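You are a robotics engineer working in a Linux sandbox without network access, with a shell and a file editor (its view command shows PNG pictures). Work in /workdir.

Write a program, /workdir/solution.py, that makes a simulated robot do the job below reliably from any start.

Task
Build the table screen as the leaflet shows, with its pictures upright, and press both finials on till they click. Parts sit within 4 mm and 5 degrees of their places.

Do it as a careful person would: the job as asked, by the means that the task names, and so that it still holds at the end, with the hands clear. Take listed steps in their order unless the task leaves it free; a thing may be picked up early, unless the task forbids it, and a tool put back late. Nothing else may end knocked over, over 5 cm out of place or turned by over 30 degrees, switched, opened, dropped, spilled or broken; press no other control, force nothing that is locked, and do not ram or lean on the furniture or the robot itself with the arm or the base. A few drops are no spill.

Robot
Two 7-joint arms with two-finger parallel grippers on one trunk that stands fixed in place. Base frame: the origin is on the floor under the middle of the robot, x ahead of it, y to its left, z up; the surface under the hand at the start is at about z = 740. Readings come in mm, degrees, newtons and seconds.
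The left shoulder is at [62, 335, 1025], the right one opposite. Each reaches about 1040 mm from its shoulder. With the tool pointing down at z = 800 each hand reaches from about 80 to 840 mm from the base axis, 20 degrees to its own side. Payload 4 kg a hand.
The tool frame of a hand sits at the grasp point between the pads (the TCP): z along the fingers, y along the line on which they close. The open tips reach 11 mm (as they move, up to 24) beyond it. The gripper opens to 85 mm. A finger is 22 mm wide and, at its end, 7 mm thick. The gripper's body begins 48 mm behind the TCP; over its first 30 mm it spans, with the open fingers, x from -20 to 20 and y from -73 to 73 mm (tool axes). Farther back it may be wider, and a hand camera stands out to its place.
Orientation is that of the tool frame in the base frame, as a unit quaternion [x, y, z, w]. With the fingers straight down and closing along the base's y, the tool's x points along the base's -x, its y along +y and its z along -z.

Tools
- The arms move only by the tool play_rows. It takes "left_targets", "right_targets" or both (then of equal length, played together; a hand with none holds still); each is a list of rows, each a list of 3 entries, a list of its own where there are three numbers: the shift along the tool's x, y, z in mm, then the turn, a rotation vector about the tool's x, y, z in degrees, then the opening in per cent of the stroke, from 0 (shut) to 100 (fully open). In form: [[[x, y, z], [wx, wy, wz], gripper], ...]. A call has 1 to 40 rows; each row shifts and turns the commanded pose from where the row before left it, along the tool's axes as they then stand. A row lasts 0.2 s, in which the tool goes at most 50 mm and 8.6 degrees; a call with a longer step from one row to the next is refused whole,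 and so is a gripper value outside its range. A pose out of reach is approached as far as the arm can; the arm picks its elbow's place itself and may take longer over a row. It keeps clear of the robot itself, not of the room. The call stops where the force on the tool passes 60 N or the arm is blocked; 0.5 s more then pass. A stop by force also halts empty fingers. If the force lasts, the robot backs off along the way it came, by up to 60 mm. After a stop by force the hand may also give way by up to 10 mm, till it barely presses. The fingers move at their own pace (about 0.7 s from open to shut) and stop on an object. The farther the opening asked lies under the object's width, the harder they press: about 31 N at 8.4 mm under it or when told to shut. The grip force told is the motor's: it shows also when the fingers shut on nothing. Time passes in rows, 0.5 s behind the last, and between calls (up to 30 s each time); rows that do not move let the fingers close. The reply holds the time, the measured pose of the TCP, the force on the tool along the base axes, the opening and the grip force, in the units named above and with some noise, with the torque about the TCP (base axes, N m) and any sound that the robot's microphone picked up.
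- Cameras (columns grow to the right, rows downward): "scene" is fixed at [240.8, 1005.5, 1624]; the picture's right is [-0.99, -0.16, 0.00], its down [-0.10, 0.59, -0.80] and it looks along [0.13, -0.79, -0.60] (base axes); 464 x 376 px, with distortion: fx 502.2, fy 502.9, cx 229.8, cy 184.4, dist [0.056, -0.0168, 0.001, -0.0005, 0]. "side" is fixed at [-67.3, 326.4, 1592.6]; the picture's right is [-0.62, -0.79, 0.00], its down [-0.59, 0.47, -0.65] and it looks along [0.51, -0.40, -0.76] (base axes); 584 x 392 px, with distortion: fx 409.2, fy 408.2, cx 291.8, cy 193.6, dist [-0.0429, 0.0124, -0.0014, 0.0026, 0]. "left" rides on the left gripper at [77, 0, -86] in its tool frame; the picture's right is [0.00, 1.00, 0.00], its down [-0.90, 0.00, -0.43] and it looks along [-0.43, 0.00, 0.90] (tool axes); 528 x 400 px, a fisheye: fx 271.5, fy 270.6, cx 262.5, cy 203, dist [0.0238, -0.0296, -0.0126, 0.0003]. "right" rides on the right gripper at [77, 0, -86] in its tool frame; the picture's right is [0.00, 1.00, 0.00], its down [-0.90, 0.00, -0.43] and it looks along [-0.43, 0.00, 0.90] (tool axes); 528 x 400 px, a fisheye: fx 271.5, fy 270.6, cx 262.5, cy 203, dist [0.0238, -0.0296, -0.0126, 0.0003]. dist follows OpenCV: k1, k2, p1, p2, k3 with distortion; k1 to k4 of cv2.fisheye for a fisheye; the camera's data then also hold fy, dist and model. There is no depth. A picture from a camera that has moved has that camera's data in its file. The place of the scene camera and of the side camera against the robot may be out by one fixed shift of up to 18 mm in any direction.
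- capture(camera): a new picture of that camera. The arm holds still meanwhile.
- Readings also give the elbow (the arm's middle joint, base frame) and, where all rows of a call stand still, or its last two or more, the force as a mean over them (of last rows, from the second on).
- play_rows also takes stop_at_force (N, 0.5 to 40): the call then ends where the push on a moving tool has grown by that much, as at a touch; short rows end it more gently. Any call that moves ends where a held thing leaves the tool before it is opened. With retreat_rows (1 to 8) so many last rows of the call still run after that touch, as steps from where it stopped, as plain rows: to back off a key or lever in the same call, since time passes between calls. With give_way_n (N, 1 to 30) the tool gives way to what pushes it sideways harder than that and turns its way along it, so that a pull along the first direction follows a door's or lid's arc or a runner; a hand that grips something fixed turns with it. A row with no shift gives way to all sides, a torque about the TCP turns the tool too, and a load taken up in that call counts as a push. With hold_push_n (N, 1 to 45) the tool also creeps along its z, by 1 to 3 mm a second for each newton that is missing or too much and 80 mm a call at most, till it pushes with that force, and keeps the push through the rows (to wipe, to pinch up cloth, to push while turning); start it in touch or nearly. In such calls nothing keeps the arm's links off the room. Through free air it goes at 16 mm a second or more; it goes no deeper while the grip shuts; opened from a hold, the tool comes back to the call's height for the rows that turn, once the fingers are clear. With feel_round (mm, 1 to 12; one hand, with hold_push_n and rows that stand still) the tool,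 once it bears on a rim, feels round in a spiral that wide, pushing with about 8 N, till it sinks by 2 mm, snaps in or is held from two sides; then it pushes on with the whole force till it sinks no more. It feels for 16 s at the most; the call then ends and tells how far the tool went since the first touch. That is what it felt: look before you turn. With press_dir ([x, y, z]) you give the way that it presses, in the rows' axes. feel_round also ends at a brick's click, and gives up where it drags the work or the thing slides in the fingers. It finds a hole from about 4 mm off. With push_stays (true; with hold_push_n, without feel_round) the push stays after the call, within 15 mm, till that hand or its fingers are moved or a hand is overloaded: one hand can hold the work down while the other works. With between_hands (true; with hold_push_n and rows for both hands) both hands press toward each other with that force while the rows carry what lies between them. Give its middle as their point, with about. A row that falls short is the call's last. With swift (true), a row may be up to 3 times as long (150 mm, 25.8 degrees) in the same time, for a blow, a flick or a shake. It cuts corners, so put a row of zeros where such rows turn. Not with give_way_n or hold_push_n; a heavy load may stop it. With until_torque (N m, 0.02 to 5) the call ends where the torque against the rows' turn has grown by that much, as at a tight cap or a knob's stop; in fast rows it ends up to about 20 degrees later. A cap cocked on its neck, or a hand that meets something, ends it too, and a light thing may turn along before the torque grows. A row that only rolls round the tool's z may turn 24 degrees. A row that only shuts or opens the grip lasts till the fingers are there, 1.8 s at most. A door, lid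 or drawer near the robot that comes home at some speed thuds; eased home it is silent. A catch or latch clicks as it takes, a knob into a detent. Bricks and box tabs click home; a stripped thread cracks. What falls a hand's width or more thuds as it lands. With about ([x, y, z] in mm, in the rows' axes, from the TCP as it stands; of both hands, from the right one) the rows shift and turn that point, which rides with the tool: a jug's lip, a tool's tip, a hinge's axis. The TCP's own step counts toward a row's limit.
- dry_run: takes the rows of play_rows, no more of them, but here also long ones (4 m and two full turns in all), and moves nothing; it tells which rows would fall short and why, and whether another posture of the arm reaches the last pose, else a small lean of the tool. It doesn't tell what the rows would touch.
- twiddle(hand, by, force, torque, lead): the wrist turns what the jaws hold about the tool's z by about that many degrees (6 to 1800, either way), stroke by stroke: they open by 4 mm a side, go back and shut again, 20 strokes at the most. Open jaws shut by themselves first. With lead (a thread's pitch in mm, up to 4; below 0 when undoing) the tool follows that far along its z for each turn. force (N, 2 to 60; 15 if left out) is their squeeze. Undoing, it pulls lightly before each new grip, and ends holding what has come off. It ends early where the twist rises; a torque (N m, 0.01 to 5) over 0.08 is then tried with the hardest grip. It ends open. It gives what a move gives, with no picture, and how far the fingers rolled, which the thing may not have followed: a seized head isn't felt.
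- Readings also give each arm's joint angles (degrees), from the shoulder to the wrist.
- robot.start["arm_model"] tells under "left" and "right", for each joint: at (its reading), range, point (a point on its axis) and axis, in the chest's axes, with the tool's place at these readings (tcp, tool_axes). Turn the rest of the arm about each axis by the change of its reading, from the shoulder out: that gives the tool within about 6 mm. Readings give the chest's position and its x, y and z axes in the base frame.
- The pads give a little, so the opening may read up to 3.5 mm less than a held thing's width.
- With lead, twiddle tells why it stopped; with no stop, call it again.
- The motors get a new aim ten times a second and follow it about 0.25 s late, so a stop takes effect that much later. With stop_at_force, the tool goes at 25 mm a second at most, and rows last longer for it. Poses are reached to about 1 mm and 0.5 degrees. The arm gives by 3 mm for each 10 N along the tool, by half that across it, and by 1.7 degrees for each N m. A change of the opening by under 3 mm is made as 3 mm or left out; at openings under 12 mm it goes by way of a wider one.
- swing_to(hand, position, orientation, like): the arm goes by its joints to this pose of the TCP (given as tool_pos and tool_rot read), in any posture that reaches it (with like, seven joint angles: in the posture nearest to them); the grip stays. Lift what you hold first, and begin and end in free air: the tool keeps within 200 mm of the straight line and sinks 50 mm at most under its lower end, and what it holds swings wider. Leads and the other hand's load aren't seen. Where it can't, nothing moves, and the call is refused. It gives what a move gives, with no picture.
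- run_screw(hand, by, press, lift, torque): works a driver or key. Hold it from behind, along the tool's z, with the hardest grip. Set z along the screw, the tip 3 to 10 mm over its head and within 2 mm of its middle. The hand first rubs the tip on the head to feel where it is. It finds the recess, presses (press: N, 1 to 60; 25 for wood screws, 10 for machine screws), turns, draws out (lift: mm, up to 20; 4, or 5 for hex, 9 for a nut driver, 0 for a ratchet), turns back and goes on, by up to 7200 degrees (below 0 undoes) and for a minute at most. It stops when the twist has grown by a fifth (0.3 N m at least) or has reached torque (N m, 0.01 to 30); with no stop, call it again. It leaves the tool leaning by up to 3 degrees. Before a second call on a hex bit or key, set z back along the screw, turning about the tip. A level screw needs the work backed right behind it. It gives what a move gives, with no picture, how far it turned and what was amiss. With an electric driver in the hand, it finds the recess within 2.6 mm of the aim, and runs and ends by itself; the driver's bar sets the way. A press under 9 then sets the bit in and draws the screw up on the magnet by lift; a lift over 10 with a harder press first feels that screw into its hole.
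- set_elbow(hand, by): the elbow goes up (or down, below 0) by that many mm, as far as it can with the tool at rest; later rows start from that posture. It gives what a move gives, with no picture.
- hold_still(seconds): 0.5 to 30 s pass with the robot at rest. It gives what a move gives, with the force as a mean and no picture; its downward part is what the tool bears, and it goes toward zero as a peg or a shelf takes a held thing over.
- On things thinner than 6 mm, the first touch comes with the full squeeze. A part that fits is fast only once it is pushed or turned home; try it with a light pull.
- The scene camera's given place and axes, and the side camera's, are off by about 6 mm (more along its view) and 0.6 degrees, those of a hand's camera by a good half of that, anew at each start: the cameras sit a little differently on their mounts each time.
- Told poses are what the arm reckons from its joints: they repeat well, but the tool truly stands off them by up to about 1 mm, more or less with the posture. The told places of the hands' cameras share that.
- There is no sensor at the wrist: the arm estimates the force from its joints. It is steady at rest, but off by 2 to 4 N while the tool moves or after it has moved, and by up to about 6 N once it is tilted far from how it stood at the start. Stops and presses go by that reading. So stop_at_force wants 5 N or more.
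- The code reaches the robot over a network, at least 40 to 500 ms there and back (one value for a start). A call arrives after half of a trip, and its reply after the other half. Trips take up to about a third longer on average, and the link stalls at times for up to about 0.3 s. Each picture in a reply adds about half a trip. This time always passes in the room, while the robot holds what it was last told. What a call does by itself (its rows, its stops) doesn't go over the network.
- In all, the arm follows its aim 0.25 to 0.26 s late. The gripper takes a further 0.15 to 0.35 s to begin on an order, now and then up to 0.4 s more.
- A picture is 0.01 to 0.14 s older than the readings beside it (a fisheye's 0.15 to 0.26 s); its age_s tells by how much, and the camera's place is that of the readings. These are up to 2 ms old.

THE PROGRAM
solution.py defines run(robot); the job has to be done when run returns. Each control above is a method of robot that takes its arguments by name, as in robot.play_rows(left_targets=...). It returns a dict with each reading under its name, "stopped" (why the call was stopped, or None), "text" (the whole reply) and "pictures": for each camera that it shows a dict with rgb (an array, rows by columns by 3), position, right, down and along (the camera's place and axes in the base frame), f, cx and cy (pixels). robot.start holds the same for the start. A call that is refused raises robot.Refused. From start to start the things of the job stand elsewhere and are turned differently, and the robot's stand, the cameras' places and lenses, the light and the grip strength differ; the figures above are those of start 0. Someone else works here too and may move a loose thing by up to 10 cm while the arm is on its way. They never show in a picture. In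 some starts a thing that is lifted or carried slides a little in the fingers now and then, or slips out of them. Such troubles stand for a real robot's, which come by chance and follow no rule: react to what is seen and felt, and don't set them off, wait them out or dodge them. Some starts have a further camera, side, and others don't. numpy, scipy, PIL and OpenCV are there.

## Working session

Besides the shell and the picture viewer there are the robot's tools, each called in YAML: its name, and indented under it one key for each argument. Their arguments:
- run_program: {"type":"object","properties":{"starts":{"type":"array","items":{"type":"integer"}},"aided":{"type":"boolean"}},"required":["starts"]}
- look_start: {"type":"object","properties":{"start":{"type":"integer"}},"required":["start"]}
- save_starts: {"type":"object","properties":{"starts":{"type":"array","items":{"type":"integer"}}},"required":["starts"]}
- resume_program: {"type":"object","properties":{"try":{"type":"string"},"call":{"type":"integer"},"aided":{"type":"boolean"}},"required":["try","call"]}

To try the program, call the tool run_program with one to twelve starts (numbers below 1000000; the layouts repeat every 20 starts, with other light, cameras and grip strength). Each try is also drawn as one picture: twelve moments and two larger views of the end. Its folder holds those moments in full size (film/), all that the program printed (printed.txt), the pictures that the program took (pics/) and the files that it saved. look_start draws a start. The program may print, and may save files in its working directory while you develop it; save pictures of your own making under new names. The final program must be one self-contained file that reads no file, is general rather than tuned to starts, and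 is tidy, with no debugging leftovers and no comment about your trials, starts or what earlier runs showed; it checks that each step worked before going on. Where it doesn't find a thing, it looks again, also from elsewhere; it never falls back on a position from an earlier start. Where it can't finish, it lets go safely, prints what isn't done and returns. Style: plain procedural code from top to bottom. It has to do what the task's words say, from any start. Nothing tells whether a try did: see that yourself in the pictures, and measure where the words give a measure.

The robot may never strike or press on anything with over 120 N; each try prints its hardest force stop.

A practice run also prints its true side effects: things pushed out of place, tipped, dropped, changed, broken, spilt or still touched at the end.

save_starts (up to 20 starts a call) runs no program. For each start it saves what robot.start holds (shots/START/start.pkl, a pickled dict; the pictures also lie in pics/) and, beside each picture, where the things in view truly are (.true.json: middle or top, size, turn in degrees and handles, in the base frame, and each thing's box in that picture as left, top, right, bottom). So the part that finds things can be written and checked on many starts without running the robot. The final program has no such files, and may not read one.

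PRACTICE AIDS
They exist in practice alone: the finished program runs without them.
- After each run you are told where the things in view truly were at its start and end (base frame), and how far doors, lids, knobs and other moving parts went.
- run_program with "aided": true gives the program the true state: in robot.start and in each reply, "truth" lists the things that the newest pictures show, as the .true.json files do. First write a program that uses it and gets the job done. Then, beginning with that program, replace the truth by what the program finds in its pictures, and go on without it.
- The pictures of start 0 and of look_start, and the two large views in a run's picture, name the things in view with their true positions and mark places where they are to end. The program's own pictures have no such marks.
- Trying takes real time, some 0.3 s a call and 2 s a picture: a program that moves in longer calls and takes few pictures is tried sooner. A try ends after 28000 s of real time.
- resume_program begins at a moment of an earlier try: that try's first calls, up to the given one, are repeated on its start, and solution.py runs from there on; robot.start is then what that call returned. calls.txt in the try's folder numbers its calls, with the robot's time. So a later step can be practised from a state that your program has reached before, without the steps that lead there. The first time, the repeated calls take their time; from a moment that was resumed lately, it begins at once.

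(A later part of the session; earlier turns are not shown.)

View /workdir/v/a.png

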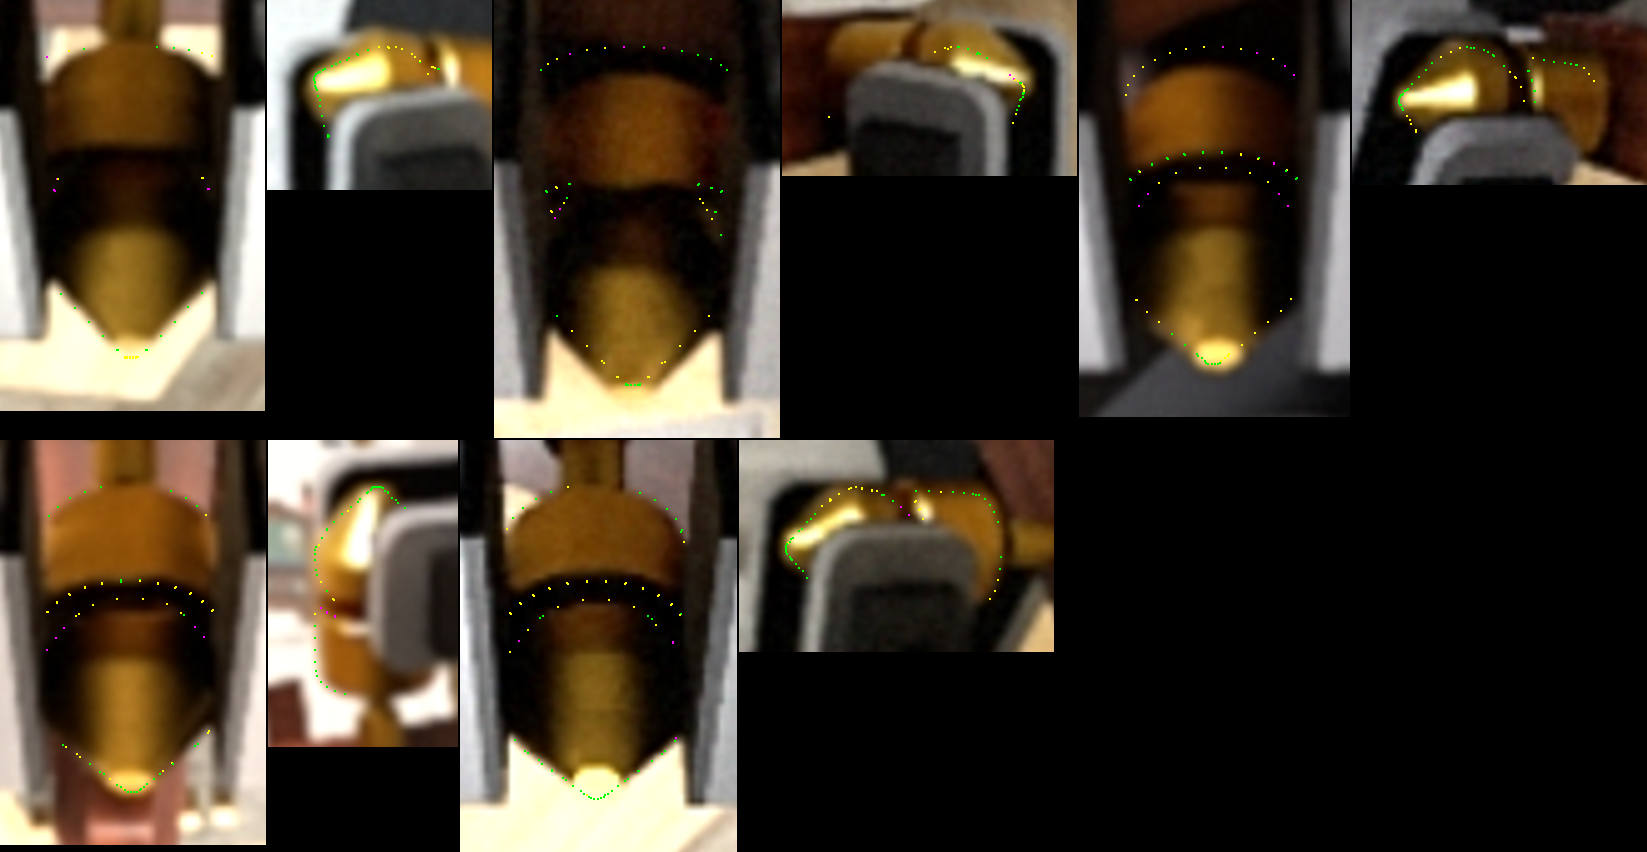

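```bash
cd /workdir && cat > /tmp/e5.py <<'E'
exec(open('/workdir/tools/ed.py').read())
sub(A,'''def shape(solids, spacing=4.0):
    """A union of solids, with points along all their edges."""''','''def shape(solids, spacing=4.0, shows=lambda x, y, z: True):
    """A union of solids, with points along their edges, as far as these show well."""''')
sub(A,'''            points += [start + run * (i + 0.5) / count for i in range(count)]
            tangents += [unit(run)] * count
''','''            along = [point for point in start + np.outer(np.arange(0.5, count) / count, run) if shows(*point)]
            points += along
            tangents += [unit(run)] * len(along)
''')
cut(A,'    form = shape([solid([(x, s * y, z)','def thing(','''    return shape([solid([(x, s * y, z) for y in (half, half + 6.5) for x, z in rounded], ROBOT) for s in SIDES], 1.5,
                 lambda x, y, z: z > tip - 10 or (x < -10 and abs(y) < half + 1))


''')
sub(A,'''(7.6, 22), (0.8, 29)], BRASS)], 2.0),''','''(7.6, 22), (0.8, 29)], BRASS)], 2.0,
                    lambda x, y, z: not 11.9 < z < 17.5),''')
sub(A,'''lathed([(9, 0), (9, 12)], BRASS)''','''lathed([(9, 0), (9, 11.6)], BRASS)''')
sub(A,'''lathed([(8.9, 11), (8.9, 12.05)], DARK)''','''lathed([(8.9, 11.6), (8.4, 12.05)], DARK)''')
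E
python3 /tmp/e5.py; cat > /tmp/q7.py <<'E'
import sys; sys.path.insert(0,'/workdir/tools')
from dbg import *
from multiprocessing import Pool
def one(run):
    m=module(); R=Run(m,run); out=[]
    for sn in R.snaps('measure_in_hand'):
        hand,item=R.restore(sn); m.arms[m.OTHER[hand]]['offset']=None
        try: V=m.look_at_frame(R,hand)
        except m.Trouble: continue
        t,b=R.true(item),R.true(m.the_base())
        if not(t and b): continue
        ref=m.middle_of(m.the_base())-b['centre']
        pads=m.where(hand)@m.PADS; sup=m.between_pads(hand,m.where(hand)@m.arms[hand]['grip']); item['pose']=sup
        e0=np.linalg.norm(m.middle_of(item)-t['centre']-ref); res=[]
        for ang in (0,10,-10,22,-22):
          for down in (0,7,14,21,28,-7):
            if ang and res[0][0]>0.7: continue
            sh=m.best_of(V,item,[pads@m.shift(z=down)@m.turn(y=ang)@m.inverse(pads)@sup],(pads,m.IN_THE_FINGERS))
            oth=m.scene+[v['gripper'] for v in V]
            N=sum(len(m.outline(v,item,[item]+[o for o in oth if o is not item])['points']) for v in V)
            foot=item['pose'][:3,3]; st=m.step_between(sup@m.shift(*item['shape']['middle']),item['pose']@m.shift(*item['shape']['middle']))
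            res.append((sh,N,np.linalg.norm(m.middle_of(item)-t['centre']-ref),abs(np.degrees(np.arccos(min(1,abs(item['pose'][2,2]))))-t['tilt']),np.linalg.norm(st[:3]),np.linalg.norm(st[3:]),ang,down))
        out.append((run,sn[1],item['kind'],e0,np.array(res)))
    return out
if __name__=='__main__':
    pickle.dump(sum(Pool(2).map(one,sys.argv[1:],1),[]),open('/tmp/guesses.pkl','wb'))
E
export OMP_NUM_THREADS=1; time python3 /tmp/q7.py 018_start{1,3,4,5,6,13,17} 017_start{1,12,19}; cat > /tmp/q8.py <<'E'
import pickle,numpy as np
np.set_printoptions(precision=2,suppress=True,linewidth=200,legacy='1.25')
O=pickle.load(open('/tmp/guesses.pkl','rb')); print(len(O))
for run,c,k,e0,r in O:
    b=r[:,0].argmax()
    if (r[b,4]>3 or r[b,5]>5 or r[0,2]>3): print(run,c,k[:6],'e0',round(e0,1),'first',r[0,:4],'best',r[b])
E
python3 /tmp/q8.py
```

```text
435
018_start3 167 brace e0 10.4 first [ 0.33 39.    8.57  0.62] best [ 0.83 46.    0.76  0.47 10.88  0.64 22.    7.  ]
018_start4 346 plum p e0 2.8 first [  0.71 256.     3.15   0.31] best [  0.71 256.     3.15   0.31   0.54   0.16   0.     0.  ]
018_start4 509 finial e0 1.6 first [ 0.66 97.    2.4   5.51] best [  0.68 100.     2.26   4.22   0.82   5.23   0.     7.  ]
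018_start5 448 finial e0 0.7 first [  0.59 122.     1.06   4.55] best [  0.62 122.     1.07   4.4    1.66   6.81   0.     7.  ]
018_start5 457 finial e0 1.8 first [  0.55 112.     1.64   2.23] best [  0.58  92.     5.4   13.66   3.79  17.67 -22.    -7.  ]
018_start5 523 finial e0 1.6 first [  0.69 117.     1.25   1.47] best [  0.7  117.     1.25   1.36   1.21   9.56 -10.     0.  ]
018_start5 533 finial e0 1.5 first [  0.58 113.     2.02   0.68] best [  0.66  95.     4.24   8.37   2.91   8.97 -22.    -7.  ]
018_start6 227 post e0 0.6 first [  0.73 104.     0.53   0.07] best [ 0.8  88.   20.55  0.09 20.45  0.29  0.   21.  ]
018_start6 233 post e0 20.3 first [  0.67 152.    19.52   0.11] best [  0.69 149.    11.92   0.2    8.44   0.35   0.    -7.  ]
018_start6 238 post e0 19.9 first [  0.72 166.    19.05   0.07] best [  0.76 157.    10.51   0.08   9.43   0.16   0.    -7.  ]
018_start6 244 post e0 10.1 first [  0.75 165.     4.81   0.23] best [  0.86 166.     0.82   0.19  10.82   0.07   0.    -7.  ]
018_start6 611 finial e0 1.0 first [  0.48 113.     1.15   2.78] best [  0.62  91.     4.22  19.1    4.05  21.1  -22.    -7.  ]
018_start13 199 post e0 0.9 first [  0.78 101.     0.72   0.36] best [ 0.78 98.    4.66  0.3   5.56  0.18  0.    7.  ]
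018_start13 445 finial e0 0.9 first [  0.66 120.     0.91   1.78] best [  0.68 123.     0.94   0.24   0.92   9.82 -22.     0.  ]
018_start13 528 finial e0 5.9 first [  0.43 123.     5.88   0.67] best [  0.52 147.     1.11   0.6    5.24   1.38  10.     7.  ]
018_start13 532 finial e0 6.4 first [  0.49 118.     6.34   0.53] best [  0.54 119.     6.14   0.92   4.24   7.05  10.     0.  ]
018_start13 538 finial e0 5.7 first [  0.48 125.     6.43   1.21] best [  0.54 130.     7.76  10.12   2.38  13.21 -22.    -7.  ]
018_start13 544 finial e0 5.6 first [  0.43 127.     6.23   0.63] best [  0.49 141.     5.73   4.76   2.58   1.12 -10.    -7.  ]
018_start13 548 finial e0 7.0 first [  0.5  113.     6.59   0.62] best [  0.54 130.     7.67   7.17   8.26   0.54 -10.    -7.  ]
018_start13 552 finial e0 5.2 first [  0.45 125.     6.12   0.2 ] best [  0.55 131.     5.91   3.37   1.43   0.63 -22.     0.  ]
018_start13 557 finial e0 6.3 first [  0.46 139.     6.63   1.33] best [  0.53 145.     6.13   5.26   2.66   1.43 -10.     0.  ]
018_start13 561 finial e0 10.5 first [  0.35 168.    11.62   1.74] best [  0.53 132.     7.4    3.89   8.13   3.75   0.    -7.  ]
018_start13 565 finial e0 8.0 first [  0.48 119.     5.43  26.27] best [  0.51 122.     5.9    8.54   3.21  25.31 -22.     0.  ]
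018_start13 642 finial e0 4.6 first [  0.78 107.     0.45   0.5 ] best [  0.78 109.     0.43   0.34   4.64   5.05   0.     7.  ]
018_start13 647 finial e0 3.6 first [  0.7  113.     1.19   0.12] best [  0.7  120.     1.32   1.95   2.54   5.92 -10.     7.  ]
018_start17 460 finial e0 0.3 first [  0.6  124.     0.77   1.16] best [  0.65 102.     2.92   9.48   2.95  11.52 -22.     0.  ]
018_start17 471 finial e0 1.5 first [  0.56 115.     1.81   1.04] best [  0.62 107.     4.04   8.51   2.69  11.22 -22.     0.  ]
018_start17 517 finial e0 1.1 first [  0.6  108.     0.74   1.76] best [  0.67  98.     2.77  10.92   3.36  12.83 -10.    -7.  ]
017_start1 152 brace e0 23.5 first [ 0.28 31.   24.87  1.57] best [  0.79  50.     1.14   0.67  24.03   1.23 -10.    28.  ]
017_start1 405 plum p e0 5.3 first [  0.79 239.     0.75   0.46] best [  0.81 236.     1.19   0.55   6.37   0.77   0.    14.  ]
017_start1 414 plum p e0 1.0 first [  0.78 263.     2.2    0.3 ] best [  0.78 263.     2.2    0.3    3.17   0.21   0.     0.  ]
017_start1 419 plum p e0 2.7 first [  0.76 283.     1.57   0.25] best [  0.77 295.     2.76   0.3    5.39   0.22   0.    14.  ]
017_start1 424 plum p e0 2.9 first [  0.85 162.     0.85   0.02] best [  0.86 163.     0.47   0.03   3.24   0.24   0.     7.  ]
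017_start1 475 plum p e0 16.1 first [  0.48 238.    15.1    0.34] best [  0.58 229.     2.21   1.86  16.21   1.79 -10.     7.  ]
017_start1 485 plum p e0 0.9 first [  0.77 254.     2.52   0.08] best [  0.77 256.     2.68   0.05   3.1    0.28   0.     7.  ]
017_start1 490 plum p e0 2.4 first [  0.78 239.     2.08   0.64] best [  0.79 262.     2.77   0.33   4.8    0.19   0.     7.  ]
017_start1 546 plum p e0 6.3 first [  0.81 228.     0.54   0.33] best [  0.81 230.     0.49   0.28   6.6    0.32   0.    -7.  ]
017_start1 556 plum p e0 0.9 first [  0.76 256.     2.08   0.53] best [  0.76 257.     2.17   0.6    3.03   0.25   0.     7.  ]
017_start1 561 plum p e0 3.9 first [  0.79 253.     0.6    0.22] best [  0.79 253.     0.6    0.22   4.32   0.43   0.     0.  ]
017_start1 566 plum p e0 2.6 first [  0.87 140.     0.15   0.07] best [  0.87 145.     2.92   0.1    4.62   0.17   0.    14.  ]
017_start1 617 plum p e0 31.8 first [  0.43 247.    34.03   0.37] best [  0.43 247.    34.03   0.37   2.53   3.4    0.     0.  ]
017_start1 621 plum p e0 29.9 first [  0.4  269.    30.38   0.44] best [  0.42 269.    29.96   0.49   0.73   0.33   0.     7.  ]
017_start1 648 plum p e0 31.9 first [  0.38 261.    32.88   0.48] best [  0.43 250.    24.92   0.01   7.03   6.05 -10.     0.  ]
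017_start1 652 plum p e0 22.5 first [  0.42 252.    22.88   0.02] best [  0.42 252.    22.88   0.02   2.74   3.04   0.     0.  ]
017_start1 656 plum p e0 21.7 first [  0.43 253.    23.57   0.35] best [  0.43 253.    23.57   0.35   2.52   0.31   0.     0.  ]
017_start1 660 plum p e0 14.9 first [  0.44 247.    14.6    0.4 ] best [  0.79 252.     0.69   0.52  15.39   0.19 -10.     7.  ]
017_start1 676 plum p e0 2.4 first [  0.78 259.     1.51   0.49] best [  0.78 259.     1.51   0.49   3.78   0.54   0.     0.  ]
017_start1 680 plum p e0 13.4 first [  0.64 264.    12.81   0.31] best [  0.77 267.     1.65   0.17  14.71   0.49   0.     7.  ]
017_start1 684 plum p e0 12.8 first [  0.63 260.    13.03   0.28] best [  0.79 262.     1.59   0.19  14.06   0.3    0.     7.  ]
017_start12 262 narrow e0 2.8 first [  0.68 245.     1.55   0.67] best [  0.68 263.     1.58   0.61   3.91   0.55 -10.     0.  ]
017_start12 348 plum p e0 3.7 first [  0.75 268.     1.55   0.78] best [  0.75 281.     1.87   0.72   5.24   0.69   0.    14.  ]
017_start12 353 plum p e0 3.3 first [  0.86 146.     0.82   0.15] best [  0.86 146.     0.82   0.15   3.26   0.14   0.     0.  ]
017_start12 418 plum p e0 3.2 first [  0.75 268.     1.47   0.52] best [  0.76 275.     1.42   0.36   4.32   0.41   0.    -7.  ]
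017_start19 267 narrow e0 3.9 first [  0.7  245.     1.47   0.76] best [  0.7  245.     1.47   0.76   5.36   0.93   0.     0.  ]
017_start19 272 narrow e0 3.9 first [  0.69 248.     1.36   0.16] best [  0.7  251.     1.45   0.08   4.77   0.28  10.     7.  ]
017_start19 309 middle e0 5.1 first [  0.68 135.     1.58   9.92] best [  0.68 135.     1.52   9.84   4.17   0.39 -10.     7.  ]
real	2m44.201s
user	5m7.971s
sys	0m0.761s
```

```bash
cd /workdir && cat > /tmp/e6.py <<'E'
exec(open('/workdir/tools/ed.py').read())
cut(D,'def best_of(','def fingertips(','''def best_of(views, item, guesses, freedom):
    """Fits a part from each guess and leaves it at the best; poses near the first guess are favoured.
    Gives the share met."""
    results, middle = [], shift(*item["shape"]["middle"])
    for pose in guesses:
        item["pose"] = pose
        share = fit(views, [item], scene + [view["gripper"] for view in views], [([item], *freedom)], ((8, 5, 3), (3, 2)))[0]
        distance, angle = gap(guesses[0] @ middle, item["pose"] @ middle)
        results.append((share - min(0.1, 0.004 * distance) - min(0.18, 0.01 * angle), share, item["pose"]))
    _, share, item["pose"] = max(results, key=lambda result: result[0])
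    return share


''')
sub(D,'FAVOUR = 0.02\n','')
cut(F,'    for angles in ((0,), (0, 10','    if share < 0.3:','''    slides = [(0, down, 0) for down in (0, 7, 14, 21, 28, -7)]
    wider = list(product((0, 5, -5), (0, 7, 14, 21, 28, -7, -14, -21, -28), (0,))) + list(
        product((0,), (0, 7, 14, 21), (10, -10, 22, -22)))
    for changes in (slides, wider):
        guesses = [pads @ shift(x, 0, z) @ turn(y=angle) @ inverse(pads) @ supposed for x, z, angle in changes]
        share = best_of(views, item, guesses, (pads, IN_THE_FINGERS))
        if share > 0.58:
            break
''')
E
python3 /tmp/e6.py; export OMP_NUM_THREADS=1; RUNS="018_start1 018_start3 018_start4 018_start5 018_start6 018_start13 018_start17 017_start12"
K=finial python3 tools/evalm.py $RUNS | cut -c1-120;  for s in "BEHIND=1e9" "TRACK=((9,6,4),(3,2));TIGHT=1" "SHAPES['finial']=shape([lathed([(9, 0), (9, 12)], BRASS)]+[o for i,o in enumerate(SHAPES['finial']['solids']) if i in(1,3)],2.0)" "IN_THE_FINGERS[4]=1.5"; do echo $s; SET=$s T=9 K=finial python3 tools/evalm.py $RUNS | cut -c1-120; done
```

```text
finial        80 mean [-0.16 -0.05  0.  ] sd [0.8  0.78 1.18] max [3.22 3.04 8.1 ] lean [0.38 0.88]
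018_start13 552 finial [-2.54  1.89 -2.8 ] 0.2924533396105452
018_start13 557 finial [-2.71  1.62 -2.13] 0.49723771826747637
018_start13 561 finial [-3.22  1.79 -3.06] 0.31816677640613655
018_start13 565 finial [-0.63 -3.04 -8.1 ] 0.4500542773640035
BEHIND=1e9
finial        80 mean [-0.85  0.86  1.16] sd [2.   3.09 1.82] max [6.62 8.63 8.8 ] lean [0.36 1.01]
TRACK=((9,6,4),(3,2));TIGHT=1
finial        80 mean [-0.29 -0.08  0.07] sd [0.91 0.82 1.21] max [3.93 3.57 8.68] lean [0.33 0.67]
SHAPES['finial']=shape([lathed([(9, 0), (9, 12)], BRASS)]+[o for i,o in enumerate(SHAPES['finial']['solids']) if i in(1,3)],2.0)
finial        80 mean [-0.2   0.04  0.08] sd [0.99 0.69 0.92] max [3.59 2.12 2.87] lean [0.39 0.91]
IN_THE_FINGERS[4]=1.5
finial        80 mean [-0.21  0.03  0.11] sd [1.01 1.22 1.22] max [5.72 7.81 7.82] lean [0.38 0.87]
```

```bash
cd /workdir && cat > /tmp/e7.py <<'E'
exec(open('/workdir/tools/ed.py').read())
sub(A,'''(7.6, 22), (0.8, 29)], BRASS)], 2.0,
                    lambda x, y, z: not 11.9 < z < 17.5),''','''(7.6, 22), (0.8, 29)], BRASS)], 2.0),''')
sub(A,'''lathed([(9, 0), (9, 11.6)], BRASS)''','''lathed([(9, 0), (9, 12)], BRASS)''')
sub(A,'''                     lathed([(8.9, 11.6), (8.4, 12.05)], DARK),
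''','')
E
python3 /tmp/e7.py; export OMP_NUM_THREADS=1; RUNS="018_start1 018_start3 018_start4 018_start5 018_start6 018_start13 018_start17 017_start12"
T=1.7 python3 tools/evalm.py $RUNS 017_start19| cut -c1-120 | grep -v "plum panel \["
```

```text
brace         110 mean [-0.13  0.12 -0.27] sd [0.51 0.56 0.54] max [1.4  1.7  2.47] lean [0. 0.]
post          78 mean [-0.11  0.1   0.1 ] sd [0.55 0.53 0.61] max [1.51 1.28 1.78] lean [0.11 0.76]
narrow panel  27 mean [ 0.05  0.01 -0.8 ] sd [0.43 0.47 0.59] max [1.02 1.05 2.01] lean [0.29 0.48]
middle rail   27 mean [ 0.06 -0.02 -0.12] sd [0.39 0.45 0.38] max [0.9  1.01 0.74] lean [0.29 0.73]
plum panel    29 mean [-0.2  -0.2  -0.84] sd [0.46 0.47 0.93] max [1.23 1.37 2.85] lean [0.32 0.62]
top rail      29 mean [-0.03  0.13 -0.13] sd [0.28 0.83 0.49] max [0.64 1.88 1.12] lean [0.23 0.86]
finial        80 mean [-0.2   0.04  0.08] sd [0.99 0.69 0.92] max [3.59 2.12 2.87] lean [0.39 0.91]
018_start1 312 narrow panel [-0.01  0.05 -1.74] 0.13016177294846898
018_start3 81 brace [-0.52  1.4  -2.47] 0
018_start4 230 post [-0.15 -0.99 -1.78] 0.1581474875261685
018_start4 260 narrow panel [-0.18  0.43 -2.01] 0.3195612646367607
018_start4 265 narrow panel [-0.42  0.02 -1.75] 0.33913791991319897
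018_start5 389 top rail [-0.02  1.88 -1.12] 0.23492993926903694
018_start6 593 finial [1.15 1.07 1.78] 0.2646658705855281
018_start6 598 finial [0.76 0.12 1.72] 0.5007167137574982
018_start13 528 finial [-2.78  1.83 -2.61] 0.4512490258893411
018_start13 532 finial [-2.5   2.12 -2.62] 0.29449426475070306
018_start13 538 finial [-2.6   1.77 -2.47] 0.4026263723595207
018_start13 544 finial [-2.51  1.2  -2.87] 0.31392798963998136
018_start13 548 finial [-3.15  0.83 -1.51] 0.398118711698217
018_start13 557 finial [-2.    0.14 -0.29] 0.5067843689504268
018_start13 561 finial [-2.9   0.97 -1.55] 0.3843093864134062
018_start13 565 finial [-3.59  1.31 -2.77] 0.38975509239151995
```

```bash
cd /workdir && cat > /tmp/q9.py <<'E'
import sys; sys.path.insert(0,'tools')
from dbg import *
m=module(); spy(m); ims=[]; R=Run(m,sys.argv[1]); prev=None
for call in sys.argv[2:]:
    sn=[x for x in R.S if x[0]=='measure_in_hand' and x[1]<=int(call)][-1]
    hand,item=R.restore(sn); w=m.arms[m.OTHER[hand]]; w['offset']=None
    if prev: m.the_base()['pose'],m.arms[hand]['grip'],w['offset']=prev
    r=m.measure_in_hand(R,hand,item); prev=m.the_base()['pose'],m.arms[hand]['grip'],w['offset']
    t=R.true(item); b=R.true(m.the_base()); V=m.VIEWS
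    print(call,r,'E',m.middle_of(item)-t['centre'],'base',m.middle_of(m.the_base())-b['centre'],'tilt',np.degrees(np.arccos(item['pose'][2,2])).round(1),t['tilt'],'offset',m.step_between(np.eye(4),w['offset']),m.step_between(V[1]['told']@w['lens'],V[1]['pose']))
    for v in V:
        p=m.project(v,m.middle_of(item)); c=(p[0]-70,p[1]-70,p[0]+70,p[1]+70) if v is V[1] else (p[0]-40,p[1]-20,p[0]+40,p[1]+120)
        ims.append(draw(m,v,[item,m.the_base()]+m.seated(),m.scene+[w['gripper'] for w in V],4,crop=c,gain=1.3))
pack(ims)
E
python3 /tmp/q9.py 018_start13 526 531 535
```

```text
526 True E [-0.41 -2.11 -0.57] base [-1.5  -1.31  0.14] tilt 0.3 1 offset [-1.38 -2.68  1.27  0.09  0.03 -0.1 ] [-1.38 -2.67  1.31  0.09  0.04 -0.1 ]
531 True E [-1.23 -2.24 -0.22] base [-1.6  -1.49  0.1 ] tilt 0.6 2 offset [-1.38 -2.68  1.27  0.09  0.03 -0.1 ] [-1.59 -2.77  1.21  0.09  0.04 -0.11]
535 True E [-1.41 -1.87 -0.73] base [-1.75 -1.8  -0.1 ] tilt 5.8 6 offset [-1.38 -2.68  1.27  0.09  0.03 -0.1 ] [-1.49 -3.1   1.29  0.1   0.03 -0.11]
```

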